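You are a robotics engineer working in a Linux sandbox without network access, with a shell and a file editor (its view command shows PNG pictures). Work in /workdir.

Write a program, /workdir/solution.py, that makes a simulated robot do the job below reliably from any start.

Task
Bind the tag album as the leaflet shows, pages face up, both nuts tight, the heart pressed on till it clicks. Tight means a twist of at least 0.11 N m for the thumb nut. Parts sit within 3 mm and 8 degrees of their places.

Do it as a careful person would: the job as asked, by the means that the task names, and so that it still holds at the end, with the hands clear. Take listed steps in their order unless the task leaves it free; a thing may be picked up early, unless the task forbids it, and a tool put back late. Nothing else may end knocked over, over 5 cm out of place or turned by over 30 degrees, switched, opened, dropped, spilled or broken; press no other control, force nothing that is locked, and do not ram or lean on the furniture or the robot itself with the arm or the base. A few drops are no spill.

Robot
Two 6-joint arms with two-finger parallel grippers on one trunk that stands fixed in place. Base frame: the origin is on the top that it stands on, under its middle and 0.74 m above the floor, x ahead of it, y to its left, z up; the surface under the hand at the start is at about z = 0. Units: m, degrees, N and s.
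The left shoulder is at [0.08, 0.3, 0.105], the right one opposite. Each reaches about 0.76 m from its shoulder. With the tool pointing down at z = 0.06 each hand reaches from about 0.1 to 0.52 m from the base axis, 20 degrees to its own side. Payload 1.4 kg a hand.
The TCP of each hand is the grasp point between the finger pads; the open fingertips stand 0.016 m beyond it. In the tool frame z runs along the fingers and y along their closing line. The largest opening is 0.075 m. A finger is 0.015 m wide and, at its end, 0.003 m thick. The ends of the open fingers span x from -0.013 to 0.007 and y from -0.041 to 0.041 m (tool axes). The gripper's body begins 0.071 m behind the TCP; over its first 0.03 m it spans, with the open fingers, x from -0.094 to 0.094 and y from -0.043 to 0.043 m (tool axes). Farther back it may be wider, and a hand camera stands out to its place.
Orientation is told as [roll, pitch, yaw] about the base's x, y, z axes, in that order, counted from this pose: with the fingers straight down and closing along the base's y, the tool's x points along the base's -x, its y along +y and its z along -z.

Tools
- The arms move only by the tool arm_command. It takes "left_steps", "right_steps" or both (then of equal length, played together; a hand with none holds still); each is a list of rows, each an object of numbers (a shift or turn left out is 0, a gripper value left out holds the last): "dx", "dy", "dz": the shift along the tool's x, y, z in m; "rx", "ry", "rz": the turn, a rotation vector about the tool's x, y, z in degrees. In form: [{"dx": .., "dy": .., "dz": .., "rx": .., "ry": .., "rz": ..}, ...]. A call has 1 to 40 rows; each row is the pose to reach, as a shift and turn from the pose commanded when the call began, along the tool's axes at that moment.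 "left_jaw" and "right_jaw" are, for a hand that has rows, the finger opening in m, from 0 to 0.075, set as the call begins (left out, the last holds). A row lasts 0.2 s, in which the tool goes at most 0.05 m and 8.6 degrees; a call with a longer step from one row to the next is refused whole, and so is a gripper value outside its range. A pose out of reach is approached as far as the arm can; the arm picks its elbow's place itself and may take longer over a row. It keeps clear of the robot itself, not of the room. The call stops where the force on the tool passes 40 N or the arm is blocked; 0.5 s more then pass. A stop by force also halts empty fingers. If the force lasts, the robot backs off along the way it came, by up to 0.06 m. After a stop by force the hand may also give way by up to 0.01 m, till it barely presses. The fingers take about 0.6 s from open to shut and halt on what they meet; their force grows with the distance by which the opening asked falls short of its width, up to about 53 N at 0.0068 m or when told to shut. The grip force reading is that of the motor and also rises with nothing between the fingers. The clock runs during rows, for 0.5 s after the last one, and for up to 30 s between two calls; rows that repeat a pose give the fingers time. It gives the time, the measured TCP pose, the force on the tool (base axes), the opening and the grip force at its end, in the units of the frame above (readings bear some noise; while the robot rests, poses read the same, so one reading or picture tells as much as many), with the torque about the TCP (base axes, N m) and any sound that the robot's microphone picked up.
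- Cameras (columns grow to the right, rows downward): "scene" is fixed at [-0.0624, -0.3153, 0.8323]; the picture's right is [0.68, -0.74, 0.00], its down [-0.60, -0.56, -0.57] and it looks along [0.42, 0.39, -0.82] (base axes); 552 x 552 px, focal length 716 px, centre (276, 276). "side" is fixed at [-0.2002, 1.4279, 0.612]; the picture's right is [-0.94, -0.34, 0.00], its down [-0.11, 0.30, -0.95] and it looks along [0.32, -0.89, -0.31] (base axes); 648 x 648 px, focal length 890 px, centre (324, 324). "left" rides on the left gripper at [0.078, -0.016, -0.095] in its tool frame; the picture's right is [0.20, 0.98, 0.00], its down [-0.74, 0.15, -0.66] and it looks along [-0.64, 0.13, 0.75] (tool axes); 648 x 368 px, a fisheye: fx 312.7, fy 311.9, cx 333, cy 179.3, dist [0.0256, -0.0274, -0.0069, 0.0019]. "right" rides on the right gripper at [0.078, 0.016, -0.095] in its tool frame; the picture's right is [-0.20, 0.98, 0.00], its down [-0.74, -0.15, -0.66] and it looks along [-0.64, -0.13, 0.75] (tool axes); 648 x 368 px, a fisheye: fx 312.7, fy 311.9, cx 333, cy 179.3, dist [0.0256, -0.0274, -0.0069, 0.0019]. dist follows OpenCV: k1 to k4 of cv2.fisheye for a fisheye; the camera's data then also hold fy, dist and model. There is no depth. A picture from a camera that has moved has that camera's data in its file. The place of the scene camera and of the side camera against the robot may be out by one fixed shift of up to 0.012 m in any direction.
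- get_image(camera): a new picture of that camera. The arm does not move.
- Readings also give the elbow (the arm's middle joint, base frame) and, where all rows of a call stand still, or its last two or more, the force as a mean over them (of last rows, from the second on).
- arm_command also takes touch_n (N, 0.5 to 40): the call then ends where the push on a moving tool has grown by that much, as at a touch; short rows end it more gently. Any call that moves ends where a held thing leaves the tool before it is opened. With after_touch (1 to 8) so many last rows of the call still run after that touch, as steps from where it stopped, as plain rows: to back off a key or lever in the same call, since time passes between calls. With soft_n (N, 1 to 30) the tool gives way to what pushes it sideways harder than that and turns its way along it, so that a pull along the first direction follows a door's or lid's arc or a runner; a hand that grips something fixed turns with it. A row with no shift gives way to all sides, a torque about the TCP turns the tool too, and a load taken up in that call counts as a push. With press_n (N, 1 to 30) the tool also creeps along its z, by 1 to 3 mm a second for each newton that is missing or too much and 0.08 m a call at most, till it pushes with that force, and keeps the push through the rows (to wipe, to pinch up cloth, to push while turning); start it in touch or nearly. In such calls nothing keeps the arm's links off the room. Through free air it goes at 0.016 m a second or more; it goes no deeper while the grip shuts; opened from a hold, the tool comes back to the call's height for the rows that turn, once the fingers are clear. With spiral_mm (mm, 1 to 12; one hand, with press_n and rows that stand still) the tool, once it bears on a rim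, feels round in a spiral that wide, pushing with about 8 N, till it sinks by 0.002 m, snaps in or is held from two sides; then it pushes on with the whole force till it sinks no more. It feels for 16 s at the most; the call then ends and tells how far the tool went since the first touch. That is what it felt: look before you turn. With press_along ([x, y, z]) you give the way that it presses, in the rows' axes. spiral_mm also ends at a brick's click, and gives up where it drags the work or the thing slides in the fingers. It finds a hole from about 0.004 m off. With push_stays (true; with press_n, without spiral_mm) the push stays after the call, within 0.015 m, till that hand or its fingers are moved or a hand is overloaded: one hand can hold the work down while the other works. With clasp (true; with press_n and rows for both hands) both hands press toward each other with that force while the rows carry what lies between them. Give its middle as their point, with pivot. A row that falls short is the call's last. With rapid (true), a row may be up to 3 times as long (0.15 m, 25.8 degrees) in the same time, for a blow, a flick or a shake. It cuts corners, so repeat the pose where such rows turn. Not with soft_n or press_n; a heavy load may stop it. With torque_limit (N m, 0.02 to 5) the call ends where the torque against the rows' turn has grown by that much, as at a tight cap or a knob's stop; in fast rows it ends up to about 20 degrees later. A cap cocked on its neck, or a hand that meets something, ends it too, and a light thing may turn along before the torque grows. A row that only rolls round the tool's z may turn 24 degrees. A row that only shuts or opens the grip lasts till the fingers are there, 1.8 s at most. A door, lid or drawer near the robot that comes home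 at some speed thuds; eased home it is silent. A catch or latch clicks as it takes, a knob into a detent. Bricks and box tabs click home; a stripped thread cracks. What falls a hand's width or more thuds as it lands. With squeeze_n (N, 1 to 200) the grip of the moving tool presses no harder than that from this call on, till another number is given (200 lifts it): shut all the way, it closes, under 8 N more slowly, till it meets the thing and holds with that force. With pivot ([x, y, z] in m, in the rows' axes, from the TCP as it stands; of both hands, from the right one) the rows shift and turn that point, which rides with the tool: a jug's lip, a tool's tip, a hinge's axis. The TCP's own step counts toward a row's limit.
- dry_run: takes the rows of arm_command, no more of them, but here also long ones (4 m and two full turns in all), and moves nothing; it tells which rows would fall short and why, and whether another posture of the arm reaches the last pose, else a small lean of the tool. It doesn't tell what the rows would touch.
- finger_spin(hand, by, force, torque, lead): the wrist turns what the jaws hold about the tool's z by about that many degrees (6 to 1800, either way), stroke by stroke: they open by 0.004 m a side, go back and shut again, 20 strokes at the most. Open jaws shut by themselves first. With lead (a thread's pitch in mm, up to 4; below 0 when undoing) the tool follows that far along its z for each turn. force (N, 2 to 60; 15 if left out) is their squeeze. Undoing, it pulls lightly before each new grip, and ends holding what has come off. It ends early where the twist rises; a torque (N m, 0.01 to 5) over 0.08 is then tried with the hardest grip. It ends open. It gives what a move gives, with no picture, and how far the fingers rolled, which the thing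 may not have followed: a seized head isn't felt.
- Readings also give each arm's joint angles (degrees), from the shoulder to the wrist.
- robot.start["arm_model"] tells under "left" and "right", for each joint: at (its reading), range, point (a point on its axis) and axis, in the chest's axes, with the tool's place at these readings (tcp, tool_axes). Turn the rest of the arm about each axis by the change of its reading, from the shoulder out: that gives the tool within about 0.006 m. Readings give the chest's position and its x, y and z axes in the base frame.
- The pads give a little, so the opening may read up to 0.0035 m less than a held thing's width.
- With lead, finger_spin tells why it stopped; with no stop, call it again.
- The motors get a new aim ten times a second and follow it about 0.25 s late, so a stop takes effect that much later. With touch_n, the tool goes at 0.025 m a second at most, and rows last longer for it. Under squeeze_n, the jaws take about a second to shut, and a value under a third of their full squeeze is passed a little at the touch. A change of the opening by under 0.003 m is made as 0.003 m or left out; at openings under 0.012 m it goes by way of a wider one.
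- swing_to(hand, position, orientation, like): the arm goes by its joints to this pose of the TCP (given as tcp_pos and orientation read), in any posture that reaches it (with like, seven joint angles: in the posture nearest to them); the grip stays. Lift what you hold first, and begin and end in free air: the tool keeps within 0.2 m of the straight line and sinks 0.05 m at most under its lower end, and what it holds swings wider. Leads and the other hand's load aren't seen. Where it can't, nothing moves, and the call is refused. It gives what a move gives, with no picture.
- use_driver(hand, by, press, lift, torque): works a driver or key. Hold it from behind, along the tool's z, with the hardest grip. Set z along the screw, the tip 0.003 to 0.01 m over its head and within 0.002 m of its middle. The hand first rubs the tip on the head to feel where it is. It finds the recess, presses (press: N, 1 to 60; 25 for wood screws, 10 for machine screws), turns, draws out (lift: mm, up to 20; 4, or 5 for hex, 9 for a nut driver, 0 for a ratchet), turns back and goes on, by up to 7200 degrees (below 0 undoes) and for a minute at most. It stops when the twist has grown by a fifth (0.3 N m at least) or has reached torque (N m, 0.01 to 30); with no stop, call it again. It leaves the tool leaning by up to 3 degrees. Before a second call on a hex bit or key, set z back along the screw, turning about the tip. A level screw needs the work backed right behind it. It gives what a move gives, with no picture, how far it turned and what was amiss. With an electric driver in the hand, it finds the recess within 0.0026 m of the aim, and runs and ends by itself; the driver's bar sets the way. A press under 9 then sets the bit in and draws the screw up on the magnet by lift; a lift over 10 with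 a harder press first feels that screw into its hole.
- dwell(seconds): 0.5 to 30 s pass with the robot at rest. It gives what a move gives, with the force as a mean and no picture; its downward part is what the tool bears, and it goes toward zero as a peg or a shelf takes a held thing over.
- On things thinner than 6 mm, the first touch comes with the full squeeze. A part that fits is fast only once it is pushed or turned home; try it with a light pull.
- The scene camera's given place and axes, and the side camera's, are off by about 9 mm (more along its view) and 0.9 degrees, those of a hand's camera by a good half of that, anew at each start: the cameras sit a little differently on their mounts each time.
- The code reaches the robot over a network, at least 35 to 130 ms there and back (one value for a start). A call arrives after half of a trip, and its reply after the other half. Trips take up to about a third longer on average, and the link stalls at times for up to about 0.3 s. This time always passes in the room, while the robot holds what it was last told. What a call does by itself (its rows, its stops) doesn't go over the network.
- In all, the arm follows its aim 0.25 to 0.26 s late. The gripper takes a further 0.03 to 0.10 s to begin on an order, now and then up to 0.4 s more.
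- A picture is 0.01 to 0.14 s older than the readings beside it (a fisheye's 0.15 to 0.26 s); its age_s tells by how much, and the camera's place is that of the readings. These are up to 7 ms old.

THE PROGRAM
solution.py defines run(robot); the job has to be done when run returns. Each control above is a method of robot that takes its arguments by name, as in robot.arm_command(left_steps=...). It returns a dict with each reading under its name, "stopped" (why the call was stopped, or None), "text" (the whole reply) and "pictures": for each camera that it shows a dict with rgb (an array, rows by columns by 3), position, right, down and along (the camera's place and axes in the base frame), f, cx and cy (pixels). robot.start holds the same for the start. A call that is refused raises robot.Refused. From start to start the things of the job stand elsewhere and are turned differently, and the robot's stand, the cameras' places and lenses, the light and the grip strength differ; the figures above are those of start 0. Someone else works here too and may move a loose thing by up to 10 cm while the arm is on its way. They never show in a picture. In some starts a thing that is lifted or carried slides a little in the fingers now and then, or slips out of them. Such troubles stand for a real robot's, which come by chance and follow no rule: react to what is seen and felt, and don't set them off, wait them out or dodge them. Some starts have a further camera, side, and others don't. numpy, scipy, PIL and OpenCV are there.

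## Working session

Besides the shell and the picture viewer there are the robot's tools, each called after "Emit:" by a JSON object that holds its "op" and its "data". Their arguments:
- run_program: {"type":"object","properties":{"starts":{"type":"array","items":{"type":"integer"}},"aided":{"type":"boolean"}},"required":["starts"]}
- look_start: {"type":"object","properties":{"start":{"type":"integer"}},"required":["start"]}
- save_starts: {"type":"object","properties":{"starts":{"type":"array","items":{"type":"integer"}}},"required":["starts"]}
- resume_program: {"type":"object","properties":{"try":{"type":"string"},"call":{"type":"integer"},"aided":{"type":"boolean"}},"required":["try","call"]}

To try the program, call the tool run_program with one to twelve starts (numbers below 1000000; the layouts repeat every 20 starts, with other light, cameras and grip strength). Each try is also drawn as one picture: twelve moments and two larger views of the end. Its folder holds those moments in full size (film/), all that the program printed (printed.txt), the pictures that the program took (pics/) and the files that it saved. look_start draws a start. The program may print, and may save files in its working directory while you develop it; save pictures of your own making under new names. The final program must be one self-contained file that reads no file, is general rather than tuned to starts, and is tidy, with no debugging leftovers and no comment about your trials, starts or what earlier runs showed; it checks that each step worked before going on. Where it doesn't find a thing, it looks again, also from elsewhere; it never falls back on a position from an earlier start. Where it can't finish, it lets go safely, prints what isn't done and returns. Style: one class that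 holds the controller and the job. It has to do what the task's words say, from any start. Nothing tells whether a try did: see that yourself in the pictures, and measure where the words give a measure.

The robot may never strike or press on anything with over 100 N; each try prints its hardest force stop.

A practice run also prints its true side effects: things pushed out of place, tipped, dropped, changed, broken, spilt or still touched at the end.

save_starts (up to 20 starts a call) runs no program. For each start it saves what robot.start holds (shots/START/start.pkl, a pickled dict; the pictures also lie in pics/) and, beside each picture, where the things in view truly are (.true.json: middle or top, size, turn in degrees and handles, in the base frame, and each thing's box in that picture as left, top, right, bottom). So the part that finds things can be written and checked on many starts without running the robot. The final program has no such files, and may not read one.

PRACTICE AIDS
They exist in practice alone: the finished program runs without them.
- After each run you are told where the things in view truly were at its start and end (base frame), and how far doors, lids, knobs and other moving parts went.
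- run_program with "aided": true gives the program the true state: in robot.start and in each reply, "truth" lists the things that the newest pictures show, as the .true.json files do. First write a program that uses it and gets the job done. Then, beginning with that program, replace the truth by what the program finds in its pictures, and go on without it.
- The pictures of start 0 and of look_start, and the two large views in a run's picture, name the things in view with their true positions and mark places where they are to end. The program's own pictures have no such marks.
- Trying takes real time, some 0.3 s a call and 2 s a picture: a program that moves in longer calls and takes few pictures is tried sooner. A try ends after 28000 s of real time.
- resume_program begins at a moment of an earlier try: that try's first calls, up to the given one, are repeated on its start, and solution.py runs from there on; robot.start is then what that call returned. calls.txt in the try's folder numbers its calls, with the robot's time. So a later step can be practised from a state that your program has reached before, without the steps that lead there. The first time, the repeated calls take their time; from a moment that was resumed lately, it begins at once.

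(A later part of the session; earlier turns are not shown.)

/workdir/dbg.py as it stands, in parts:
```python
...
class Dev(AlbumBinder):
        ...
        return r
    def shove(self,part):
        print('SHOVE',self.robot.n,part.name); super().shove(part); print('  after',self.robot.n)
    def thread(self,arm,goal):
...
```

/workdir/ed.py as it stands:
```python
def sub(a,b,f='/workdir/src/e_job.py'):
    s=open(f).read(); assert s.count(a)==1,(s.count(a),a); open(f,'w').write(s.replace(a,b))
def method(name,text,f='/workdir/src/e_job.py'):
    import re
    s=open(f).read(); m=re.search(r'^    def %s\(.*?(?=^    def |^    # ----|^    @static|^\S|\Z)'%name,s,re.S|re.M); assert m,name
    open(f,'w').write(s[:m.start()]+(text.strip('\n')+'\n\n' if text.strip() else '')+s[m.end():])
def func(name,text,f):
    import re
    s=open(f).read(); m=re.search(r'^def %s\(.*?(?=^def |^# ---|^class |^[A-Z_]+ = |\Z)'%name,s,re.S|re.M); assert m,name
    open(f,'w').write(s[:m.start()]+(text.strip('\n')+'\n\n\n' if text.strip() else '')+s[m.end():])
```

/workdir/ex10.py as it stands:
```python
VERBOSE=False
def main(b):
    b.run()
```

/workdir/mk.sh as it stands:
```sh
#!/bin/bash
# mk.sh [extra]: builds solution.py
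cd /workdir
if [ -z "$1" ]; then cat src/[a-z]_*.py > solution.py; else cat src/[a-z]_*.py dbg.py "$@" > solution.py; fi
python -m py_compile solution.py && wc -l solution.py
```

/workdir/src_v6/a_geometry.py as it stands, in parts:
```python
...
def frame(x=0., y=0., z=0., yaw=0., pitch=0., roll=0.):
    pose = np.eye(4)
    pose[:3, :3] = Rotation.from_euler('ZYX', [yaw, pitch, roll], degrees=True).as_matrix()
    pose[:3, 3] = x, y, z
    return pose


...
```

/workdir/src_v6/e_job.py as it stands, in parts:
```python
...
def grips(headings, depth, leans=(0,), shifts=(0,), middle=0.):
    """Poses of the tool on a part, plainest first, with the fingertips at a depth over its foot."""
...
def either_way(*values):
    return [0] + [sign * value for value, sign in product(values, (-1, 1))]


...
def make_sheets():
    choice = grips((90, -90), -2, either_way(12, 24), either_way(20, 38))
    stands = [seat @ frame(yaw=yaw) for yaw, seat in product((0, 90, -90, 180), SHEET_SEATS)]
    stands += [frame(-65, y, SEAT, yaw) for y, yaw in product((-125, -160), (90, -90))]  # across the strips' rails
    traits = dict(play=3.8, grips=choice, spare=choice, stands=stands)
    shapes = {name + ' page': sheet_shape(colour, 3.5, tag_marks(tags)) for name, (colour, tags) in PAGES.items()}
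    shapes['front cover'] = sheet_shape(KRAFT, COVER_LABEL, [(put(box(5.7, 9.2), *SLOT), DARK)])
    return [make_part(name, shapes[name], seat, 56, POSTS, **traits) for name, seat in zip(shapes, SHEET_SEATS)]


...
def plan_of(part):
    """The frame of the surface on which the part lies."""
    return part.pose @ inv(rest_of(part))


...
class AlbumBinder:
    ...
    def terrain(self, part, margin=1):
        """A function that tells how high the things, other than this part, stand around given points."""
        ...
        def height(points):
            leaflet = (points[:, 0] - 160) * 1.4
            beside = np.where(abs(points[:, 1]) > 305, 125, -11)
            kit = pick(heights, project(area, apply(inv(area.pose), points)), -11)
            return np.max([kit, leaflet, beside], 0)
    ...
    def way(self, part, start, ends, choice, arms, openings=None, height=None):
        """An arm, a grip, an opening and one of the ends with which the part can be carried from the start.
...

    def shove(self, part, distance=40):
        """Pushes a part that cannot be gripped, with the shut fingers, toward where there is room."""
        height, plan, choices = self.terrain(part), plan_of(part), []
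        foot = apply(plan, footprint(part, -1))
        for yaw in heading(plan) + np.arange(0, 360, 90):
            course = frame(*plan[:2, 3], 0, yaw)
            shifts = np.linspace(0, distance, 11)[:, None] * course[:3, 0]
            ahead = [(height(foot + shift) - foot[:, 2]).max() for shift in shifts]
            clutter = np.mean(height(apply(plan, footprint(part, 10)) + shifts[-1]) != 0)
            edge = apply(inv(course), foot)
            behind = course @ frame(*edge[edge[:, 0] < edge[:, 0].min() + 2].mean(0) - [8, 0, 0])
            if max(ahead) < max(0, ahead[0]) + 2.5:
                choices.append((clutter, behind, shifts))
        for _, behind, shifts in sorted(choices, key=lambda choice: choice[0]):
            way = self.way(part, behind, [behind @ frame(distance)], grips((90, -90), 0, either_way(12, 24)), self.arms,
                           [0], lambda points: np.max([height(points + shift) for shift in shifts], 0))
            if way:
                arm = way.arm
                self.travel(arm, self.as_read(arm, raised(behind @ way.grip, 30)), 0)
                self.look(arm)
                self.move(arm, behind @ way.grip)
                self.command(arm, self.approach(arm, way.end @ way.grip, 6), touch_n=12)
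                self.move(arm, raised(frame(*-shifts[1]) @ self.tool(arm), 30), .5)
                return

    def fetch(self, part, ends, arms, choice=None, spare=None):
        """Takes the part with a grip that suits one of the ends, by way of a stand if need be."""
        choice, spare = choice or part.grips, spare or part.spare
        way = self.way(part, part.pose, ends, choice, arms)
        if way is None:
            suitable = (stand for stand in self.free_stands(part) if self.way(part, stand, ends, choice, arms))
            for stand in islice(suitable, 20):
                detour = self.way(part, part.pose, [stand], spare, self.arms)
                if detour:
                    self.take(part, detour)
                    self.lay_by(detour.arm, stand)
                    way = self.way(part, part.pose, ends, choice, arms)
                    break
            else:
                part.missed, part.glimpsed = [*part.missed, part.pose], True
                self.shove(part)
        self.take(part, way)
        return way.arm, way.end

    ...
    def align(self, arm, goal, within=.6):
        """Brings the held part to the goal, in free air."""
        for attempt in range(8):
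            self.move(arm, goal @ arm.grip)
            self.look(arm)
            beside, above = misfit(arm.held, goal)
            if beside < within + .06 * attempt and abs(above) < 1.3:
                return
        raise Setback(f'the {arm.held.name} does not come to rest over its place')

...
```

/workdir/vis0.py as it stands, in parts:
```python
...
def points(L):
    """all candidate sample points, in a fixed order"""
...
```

```bash
cd /workdir; cat > /tmp/e.py <<'E'
from ed import *
sub("beside = np.where(abs(points[:, 1]) > 305, 125, -11)","beside = np.interp(abs(points[:, 1]), (304, 305, 340, 380), (-11, 66, 66, 115))")
sub("""    choice = grips((90, -90), -2, either_way(12, 24), either_way(20, 38))
""","""    choice, spare = (grips((90, -90), -2, either_way(12, 24), either_way(20, 38, *more)) for more in ([], [46]))
""")
sub("traits = dict(play=3.8, grips=choice, spare=choice, stands=stands)","traits = dict(play=3.8, grips=choice, spare=spare, stands=stands)")
sub('''    def shove(self, part, distance=40):
        """Pushes a part that cannot be gripped, with the shut fingers, toward where there is room."""''','''    def shove(self, part, choice, distance=40):
        """Pushes a part, with the shut fingers, to where there is room, if possible for one of these grips."""''')
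sub("""                choices.append((clutter, behind, shifts))
        for _, behind, shifts in sorted(choices, key=lambda choice: choice[0]):""","""                end = frame(*shifts[-1]) @ part.pose
                courses.append((clutter + (self.way(part, end, [end], choice, self.arms) is None), behind, shifts))
        for _, behind, shifts in sorted(courses, key=lambda entry: entry[0]):""")
sub("height, plan, choices = self.terrain(part), plan_of(part), []","height, plan, courses = self.terrain(part), plan_of(part), []")
sub("self.shove(part)","self.shove(part, spare)")
s=open('dbg.py').read()
s=s.replace("def shove(self,part):","def shove(self,part,*a):").replace("super().shove(part)","super().shove(part,*a)")
open('dbg.py','w').write(s)
E
PYTHONPATH=. python /tmp/e.py; cat lib.py | head -20; ./mk.sh ex10.py; R="044_start21 044_start22 044_start24 044_start27 044_start35 044_start37 044_start38 044_start39 044_start46 044_start51"; python w4.py $R > /tmp/new.txt; sed 's/ [0-9.]*s$//' /tmp/new.txt > /tmp/new2.txt; diff -y -W 110 /tmp/old.txt /tmp/new2.txt | grep -v "^   spine strip.*spine strip" | head -70
```

```text
# dev loader
import glob
exec(''.join(open(f).read() for f in sorted(glob.glob('/workdir/src/[a-z]_*.py'))))
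1868 solution.py
044_start21 [324. 120.] -3				044_start21 [324. 120.] -3
   green page l 72 lean 0 y -20			      |	   green page l 72 lean 0 y 0
   blue page l 72 lean 0 y -20			      |	   blue page l 72 lean 0 y 0
   pink page l 72 lean 0 y -20			      |	   pink page l 72 lean 0 y 0
   front cover l 72 lean -24 y 6		      |	   front cover r 72 lean -12 y -23
044_start22 [273. 172.] -3				044_start22 [273. 172.] -3
   green page l 72 lean 0 y -20			      |	   green page l 72 lean 0 y 0
   blue page l 72 lean 0 y -20			      |	   blue page l 72 lean 0 y 0
   pink page l 72 lean 0 y -20			      |	   pink page l 72 lean 0 y 0
   front cover l 72 lean -12 y 3			   front cover l 72 lean -12 y 3
044_start24 [277. 121.] 0				044_start24 [277. 121.] 0
   green page l 72 lean 0 y -20			      |	   green page l 72 lean 0 y 0
   blue page l 72 lean 0 y -20			      |	   blue page l 72 lean 0 y 0
   pink page l 72 lean 0 y -20			      |	   pink page l 72 lean 0 y 0
   front cover l 72 lean -12 y 23		      |	   front cover r 72 lean -12 y -3
044_start27 [362.  14.] -3				044_start27 [362.  14.] -3
   green page l 72 lean 0 y -20			      |	   green page l 72 lean 0 y 0
   blue page l 72 lean -12 y -35		      |	   blue page l 72 lean 0 y 0
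   pink page l 72 lean -12 y -35		      |	   pink page l 72 lean 0 y 0
   front cover r 72 lean -12 y 17		      |	   front cover r 72 lean -12 y -3
044_start35 [317. -27.] 1				044_start35 [317. -27.] 1
   green page l 72 lean -12 y -35		      |	   green page l 72 lean 0 y 0
   blue page r 72 lean -12 y -23		      |	   blue page l 72 lean 0 y 20
   pink page l 72 lean -12 y -35		      |	   pink page l 72 lean 0 y 20
   front cover r 72 lean 0 y 0				   front cover r 72 lean 0 y 0
044_start37 [262.  19.] -2				044_start37 [262.  19.] -2
   green page l 72 lean 0 y -20			      |	   green page l 72 lean 0 y 0
   blue page l 72 lean 0 y -20			      |	   blue page l 72 lean 0 y 0
   pink page l 72 lean 0 y -20			      |	   pink page l 72 lean 0 y 0
   front cover r 72 lean 0 y 0				   front cover r 72 lean 0 y 0
044_start38 [330.  24.] 0				044_start38 [330.  24.] 0
   green page l 72 lean 0 y -20			      |	   green page l 72 lean 0 y 0
   blue page l 72 lean 0 y -20			      |	   blue page l 72 lean 0 y 0
   pink page l 72 lean 0 y -20			      |	   pink page l 72 lean 0 y 0
   front cover r 72 lean 0 y 0				   front cover r 72 lean 0 y 0
044_start39 [321. 170.] -1				044_start39 [321. 170.] -1
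   green page l 72 lean 0 y -20			      |	   green page l 72 lean 0 y 0
   blue page l 72 lean 0 y -20			      |	   blue page l 72 lean 0 y 0
   pink page l 72 lean 0 y -20			      |	   pink page l 72 lean 0 y 0
   front cover l 72 lean -12 y 3			   front cover l 72 lean -12 y 3
044_start46 [369. -25.] 1				044_start46 [369. -25.] 1
   green page l 72 lean -12 y -35		      |	   green page l 72 lean 0 y 20
   blue page r 72 lean -24 y -6			      |	   blue page l 72 lean -12 y 3
   pink page l 72 lean -12 y -35		      |	   pink page l 72 lean -12 y 3
   front cover r 72 lean -12 y 17		      |	   front cover r 72 lean 0 y -20
044_start51 [381. 127.] 4				044_start51 [381. 127.] 4
   green page l 72 lean 0 y -20			      |	   green page l 72 lean 0 y 0
   blue page l 72 lean 0 y -20			      |	   blue page l 72 lean 0 y 0
   pink page l 72 lean 0 y -20			      |	   pink page l 72 lean 0 y 0
   front cover r 72 lean -24 y 32		      |	   front cover r 72 lean -24 y -6
044_start53 [321.  68.] -1			      <
   spine strip l 32 lean 0 y 0			      <
   green page l 72 lean 0 y -20			      <
   spine strip l 32 lean -12 y 3		      <
   blue page l 72 lean 0 y -20			      <
   spine strip r 32 lean -12 y 3		      <
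   pink page l 72 lean 0 y -20			      <
   spine strip r 32 lean -12 y 3		      <
   front cover r 72 lean -12 y 17		      <
044_start54 [361. 113.] -4			      <
   spine strip l 32 lean 0 y 0			      <
   green page l 72 lean 0 y -20			      <
   spine strip l 32 lean 0 y 0			      <
   blue page l 72 lean 0 y -20			      <
   spine strip l 32 lean -12 y 3		      <
   pink page l 72 lean 0 y -20			      <
   spine strip l 32 lean -24 y 6		      <
   front cover l 72 lean -24 y 44		      <
041_start25 [272. 114.] 5			      <
   spine strip l 32 lean 0 y 0			      <
```

```bash
cd /workdir; grep -n -B3 -A4 "Setback" runs/048_start40/debug.txt | cut -c1-200 | head -50; echo ------; grep -n -B3 -A5 "Setback" runs/048_start47/debug.txt | cut -c1-200 | head -40; cat al.py; cat raw.py; cat show2.py
```

```text
27-  search 362 thumb nut (array([133.47,  12.33,   0.  ]), 0, 0, 'rest', 0)
28-TAKE 371 thumb nut left 36 [ 0. -0. 20.] [90.  0.  0.] ()
29-  search 373 thumb nut None
30:Setback: the thumb nut is not where it was seen [373].
31-  search 376 thumb nut (array([96.64, 49.01,  0.  ]), 0, 0, 'rest', 0)
32-  search 378 thumb nut (array([96.62, 49.09,  0.  ]), 0, 0, 'rest', 0)
33-TAKE 387 thumb nut left 36 [ 0. -0. 20.] [-120.    0.    0.] ()
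34:Setback: the left camera cannot make out the kit [392].
35-TAKE 403 thumb nut left 36 [-0.  0. 20.] [-120.    0.    0.] ()
36:Setback: the left camera cannot make out the kit [408].
37-TAKE 419 thumb nut left 36 [ 0. -0. 20.] [60.  0.  0.] ()
38-  search 425 thumb nut (array([96.66, 49.72,  0.  ]), 0, 0, 'rest', 0)
39-  stroke 523 left 31 z 32.2 free 0.05 [0.17 0.19 0.16]
40-  stroke 532 left 31 z 31.8 free 0.05 [0.28 0.23 0.23]
------
11-  dips 2
12-== blue page call 92 t 236
13-TAKE 95 blue page left 72 [ -0.  -35.1  15.8] [-90. -12.   0.] ()
14:Setback: the blue page does not come to rest over its place [129].
15-LAYBY 129 blue page [ -65. -125.    8.] 89.99999999999999
16-   [131 arm_command] stopped in row 2 (left hand): the force on the tool changed by as much as was asked; the commanded pose now lies on the row's line, as far along as the tool got | left joints a
17-  search 136 blue page (array([ -64.79, -125.84,    8.  ]), 90, 0, 'rest', 0)
18-TAKE 139 blue page left 72 [-0.  22.9 15.8] [-90. -12.  -0.] ()
19-  held: opening 55.4 grip [ 0.  23.5 13.5] [-90. -16.  -0.]
20-  dips 4
21-== spine strip call 177 t 450
22-TAKE 180 spine strip right 32 [-0.   2.9 15.3] [-90. -12.   0.] ()
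23:Setback: the spine strip has shifted in the fingers [217].
24-== pink page call 220 t 554
25-TAKE 223 pink page left 72 [ -0.  -35.1  15.8] [-90. -12.   0.] ()
26-  dips 2
27-== spine strip call 251 t 632
28-TAKE 254 spine strip right 32 [-0.   2.9 18.3] [-90. -12.   0.] ()
# al.py RUN from to : looks with tool and held pose
from devlib import *
import sys,pickle
run=sys.argv[1]; a,z=int(sys.argv[2]),int(sys.argv[3])
C={n:(k,kw,o) for n,k,kw,o in pickle.load(open(f'runs/{run}/calls.pkl','rb'))}
eul=lambda P:Rotation.from_matrix(P[:3,:3]).as_euler('ZYX',degrees=True).round(1)
for e in entries(run):
    if a<=e['n']<=z:
        h=e['held']; o=C[e['n']][2]; p=C[e['n']-1]
        st=p[1].get(e['arm']+'_steps',[{}])[-1]
        print(e['n'],e['arm'][0],'ok' if e['ok'] else 'FAIL','cmd',np.array([st.get(k,0)*1000 for k in('dx','dy','dz')]).round(1),'tool',e['tool'][:3,3].round(1),'d',(e['tool']-e['pred'])[:3,3].round(1),'op %.1f'%e['opening'],
          '' if h is None or e['poses'][h] is None else 'held %d %s %s'%(h,e['poses'][h][:3,3].round(1),eul(e['poses'][h])),
          [(t['centre'],t['tilt']) for t in (o.get('truth') or []) if len(sys.argv)>4 and any(w in t['name'] for w in sys.argv[4:]) and t['centre'][2]>.025])
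# raw.py RUN n n ...: raw pictures of looks
from devlib import *
import sys
run=sys.argv[1]; E={e['n']:e for e in entries(run)}; o=[]
for n in [n for n in map(int,sys.argv[2:]) if n in E]:
    c=getview(run,E[n]).rgb.copy(); cv2.putText(c,str(n),(5,20),0,.7,(255,0,0),2); o.append(c)
sheet(o,2)
# show2.py RUN thing_index n n ... : close-ups (raw and overlay) around one thing or the tool
from devlib import *
import sys
run=sys.argv[1]; ti=int(sys.argv[2]); ns=list(map(int,sys.argv[3:])); E={e['n']:e for e in entries(run)}; o=[]
for n in [n for n in ns if n in E]:
    e=E[n]; v=getview(run,e); b=things(e); t=b.things[ti]
    X=apply(t.pose,[0,0,5]) if t.pose is not None else apply(e['tool'],[0,0,14])
    for im,s in ((None,1),(overlay(v.rgb,v,b.known(),3),3)):
        c=crop(v,X,62,372,im,s).copy(); cv2.putText(c,str(n),(5,20),0,.7,(255,0,0),2); o.append(c)
sheet(o,4)
```

```bash
cd /workdir; python al.py 048_start47 96 130 | cut -c1-170; echo; python al.py 048_start47 181 222 | cut -c1-170; echo; python al.py 048_start40 386 426 | cut -c1-170; python raw.py 048_start40 389 392 394 408
```

```text
97 l ok cmd [  63.4 -204.1   94. ] tool [-94.1 164.9  48.8] d [ 0.8  0.  -0.1] op 71.6  []
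99 l ok cmd [ 4.7 -1.4 24.5] tool [-95.2 164.9  23.9] d [ 0.2 -0.1  0.1] op 71.6  []
102 l ok cmd [ -4.1   0.4 -21.7] tool [-94.5 164.3  46.5] d [ 0.8 -0.5  0.8] op 55.6 held 10 [-94.6 199.5  30.9] [-0.1  0.6 -0.3] []
104 l ok cmd [-197.2   72.5   19.2] tool [-34.1 -34.3  65.6] d [0.6 0.4 0.3] op 55.6 held 10 [-34.3   1.1  50.3] [0.3 0.2 0.3] []
106 l ok cmd [ 1.2 -1.  10.3] tool [-35.1 -34.7  54.8] d [-0.2 -0.   0.1] op 55.6 held 10 [-35.1   0.7  39.4] [0.  0.  0.1] []
108 l ok cmd [-0.3  0.2 -0. ] tool [-34.4 -35.6  55.2] d [-0.  -0.1 -0.1] op 55.6 held 10 [-34.3  -0.3  39.7] [-0.  -0.2 -0.1] []
110 l ok cmd [ 0.2 -0.3 -0. ] tool [-34.8 -35.5  55.7] d [ 0.1 -0.1  0. ] op 55.6 held 10 [-34.8  -0.1  40.3] [-0.   0.2  0.2] []
112 l ok cmd [ 1.6 -0.4  7.2] tool [-34.  -36.4  53.4] d [0.1 0.1 0.3] op 55.6 held 10 [-33.9  -1.3  38. ] [ 0.1 -0.6  0.1] []
115 l ok cmd [ 1.8 -1.8  3.6] tool [-36.  -36.1  54.7] d [-0.4 -0.3 -0.4] op 55.6 held 10 [-35.9  -1.   39.2] [ 0.  -0.5 -0.1] []
117 l ok cmd [ 0.6  0.4 -0.5] tool [-36.8 -36.1  55.5] d [-0.9 -0.1  0.4] op 55.6 held 10 [-36.6  -0.9  40.2] [-0.2 -0.   0.1] []
119 l ok cmd [0.7 1.  0.3] tool [-36.4 -36.2  53.7] d [-0.1 -0.8 -0.2] op 55.6 held 10 [-36.4  -1.   38.5] [-0.1  0.2  0.3] []
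121 l ok cmd [ 0.7  0.4 -0.9] tool [-36.9 -35.5  55.6] d [-0.4  0.2  0. ] op 55.6 held 10 [-36.9  -0.4  40.2] [-0.  -0.1  0. ] []
123 l ok cmd [0.2 0.9 0.3] tool [-35.5 -35.4  56.4] d [ 0.4 -0.1 -0. ] op 55.6 held 10 [-35.4  -0.3  41. ] [-0.1 -0.1 -0. ] []
125 l ok cmd [ 0.3 -0.3  0.6] tool [-34.7 -34.2  53.4] d [ 0.7  0.5 -0.3] op 55.6 held 10 [-34.7   0.9  38. ] [0.  0.1 0. ] []
127 l ok cmd [-0.9 -0.7 -0.8] tool [-35.  -34.   55.3] d [0.1 0.6 0.3] op 55.6 held 10 [-35.1   1.1  39.9] [ 0.2 -0.1 -0.1] []
129 l ok cmd [-0.8 -0.3  0.5] tool [-34.7 -34.6  55.7] d [ 0.4 -0.1 -0.1] op 55.6 held 10 [-34.8   0.6  40.5] [0.1 0.  0.1] []

182 r ok cmd [ 40.7 205.5 100.2] tool [ -67.8 -207.    48. ] d [ 0.1 -0.4 -0.1] op 32.9  []
184 r ok cmd [ 5.2  0.3 24.2] tool [ -68.8 -206.8   23.4] d [-0.3  0.4  0. ] op 32.9  []
187 r ok cmd [ -4.6   0.2 -21.4] tool [ -68.6 -206.2   45.3] d [0.3 0.  0.1] op 15.1 held 7 [ -65.5 -206.1   30.6] [89.7 -0.3  0.1] []
189 r ok cmd [-63.9 204.5  -8.5] tool [-16.1  -2.1  65.9] d [-0.4  0.5  0.8] op 15.1 held 7 [-16.2   0.5  50. ] [179.9  -0.3   0.4] []
191 r ok cmd [ 2.5 -0.1  9.7] tool [-16.4  -3.8  53. ] d [-0.1 -0.7 -0.6] op 15.1 held 7 [-16.3  -1.   36.9] [179.8  -0.4   0.2] []
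193 r ok cmd [-1.1 -0.2 -1.6] tool [-16.7  -1.6  55.9] d [-0.7  0.6 -0. ] op 15.1 held 7 [-16.5   1.3  39.9] [-179.9    0.1   -0. ] []
195 r ok cmd [ 1.  -0.5 -0.1] tool [-15.5  -4.   56.2] d [-0.  -0.7  0.2] op 15.1 held 7 [-15.3  -1.2  40.2] [179.9   0.2   0.2] []
197 r ok cmd [-0.9  0.3  0.6] tool [-16.7  -2.7  56.3] d [ 0.4  0.2 -0.3] op 15.1 held 7 [-16.6   0.2  40.2] [-180.    -0.2   -0.1] []
199 r ok cmd [1.8 0.2 7.1] tool [-16.3  -3.1  49.8] d [-0.5 -0.   0.4] op 15.1 held 7 [-16.1  -0.2  33.7] [-179.7    0.2    0. ] []
201 r ok cmd [ 1.9 -0.3  8.1] tool [-16.3  -3.   46.7] d [-0.1  0.1 -0. ] op 15.1 held 7 [-16.2   0.2  30.5] [-179.7    0.2    0.2] []
203 r ok cmd [-1.3  0.  -8. ] tool [-16.9  -3.2  48.3] d [ 0.1  0.  -0.4] op 15.1 held 7 [-16.7  -0.1  32.1] [180.    0.7   0.2] []
205 r ok cmd [1.7 0.2 7.4] tool [-16.9  -3.1  46.6] d [-0.4 -0.   0.2] op 15.1 held 7 [-16.8   0.3  30.5] [179.8   0.6   0. ] []
207 r ok cmd [-2.3 -0.8 -7.3] tool [-16.   -3.5  50.1] d [ 0.1 -0.1  0. ] op 15.1 held 7 [-15.9  -0.3  33.9] [179.8   0.1   0.2] []
209 r ok cmd [1.7 0.3 7.6] tool [-16.   -3.3  46.6] d [ 0.3 -0.5  0.3] op 15.1 held 7 [-15.9   0.4  30.4] [-180.     0.    -0.2] []
211 r ok cmd [-0.8  0.5 -7.8] tool [-17.1  -3.9  47.9] d [-0.5  0.4 -0.1] op 15.1 held 7 [-17.   -0.7  31.6] [179.9  -0.3   0.3] []
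213 r ok cmd [ 2.  -0.2  7.6] tool [-16.5  -3.5  46.6] d [-0.   0.2  0.1] op 15.1 held 7 [-16.1   0.2  30.4] [179.9   0.4   0. ] []
215 r ok cmd [-1.7 -1.1 -7.6] tool [-16.2  -3.9  47.3] d [-0.2 -0.  -0.4] op 15.1 held 7 [-16.4  -1.2  32. ] [179.8  -0.3   0.9] []
217 r FAIL cmd [ 1.4 -0.4  8.4] tool [-16.2  -4.   45. ] d [ 0.  -0.1  0.3] op 15.1 held 7 [-16.3  -1.1  29.8] [179.8   0.1  -0.1] []
220 r ok cmd [-10.3  -0.2 -38.6] tool [-16.5  -3.9  79.5] d [-0.3 -0.3 -0.1] op 28.2  []

390 l ok cmd [0. 0. 0.] tool [97.2 50.1 44. ] d [0.8 0.5 0.5] op 36.0  []
392 l FAIL cmd [-2.  -0.5 24.7] tool [96.7 48.9 20.2] d [0. 0. 0.] op 36.0  []
406 l ok cmd [0. 0. 0.] tool [95.1 49.1 45.8] d [-0.4 -0.2  0.6] op 36.0  []
408 l FAIL cmd [-0.3 -0.3 25.6] tool [93.8 48.8 19.8] d [0. 0. 0.] op 36.0  []
421 l ok cmd [ -96.3 -313.   131.5] tool [95.9 50.  46.7] d [0.6 0.7 0.7] op 36.0  []
423 l ok cmd [-0.2 -0.9 26.2] tool [96.6 47.7 20.5] d [-0.  -1.4  0.5] op 36.0  []
425 l ok cmd [-1.6  0.9  0.5] tool [96.6 49.9 19.9] d [-0.2  0.7 -0.3] op 36.0  []
```

View /workdir/v/a.png

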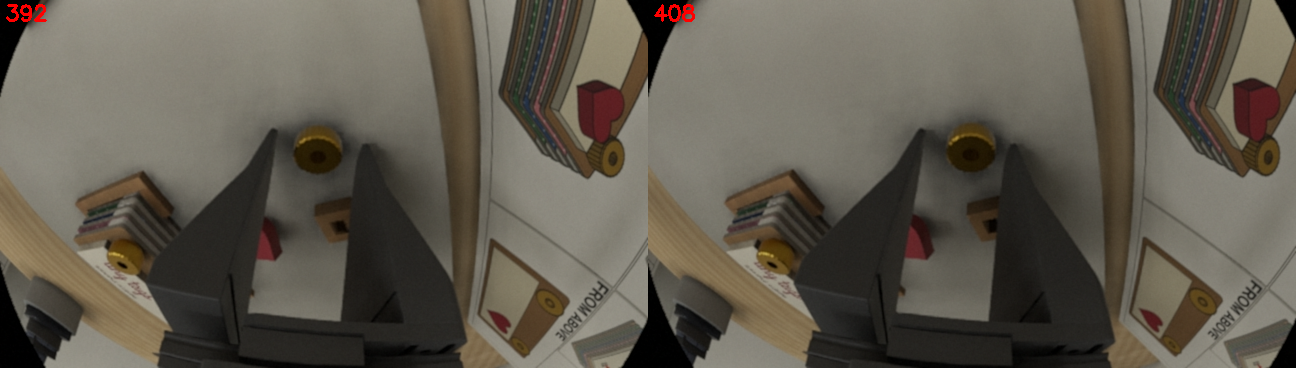

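```bash
cd /workdir; cat > /tmp/e.py <<'E'
from ed import *
sub("if beside < within + .06 * attempt and","if beside < within + .09 * attempt and")
E
PYTHONPATH=. python /tmp/e.py; ./mk.sh ex10.py
```

```text
1868 solution.py
```

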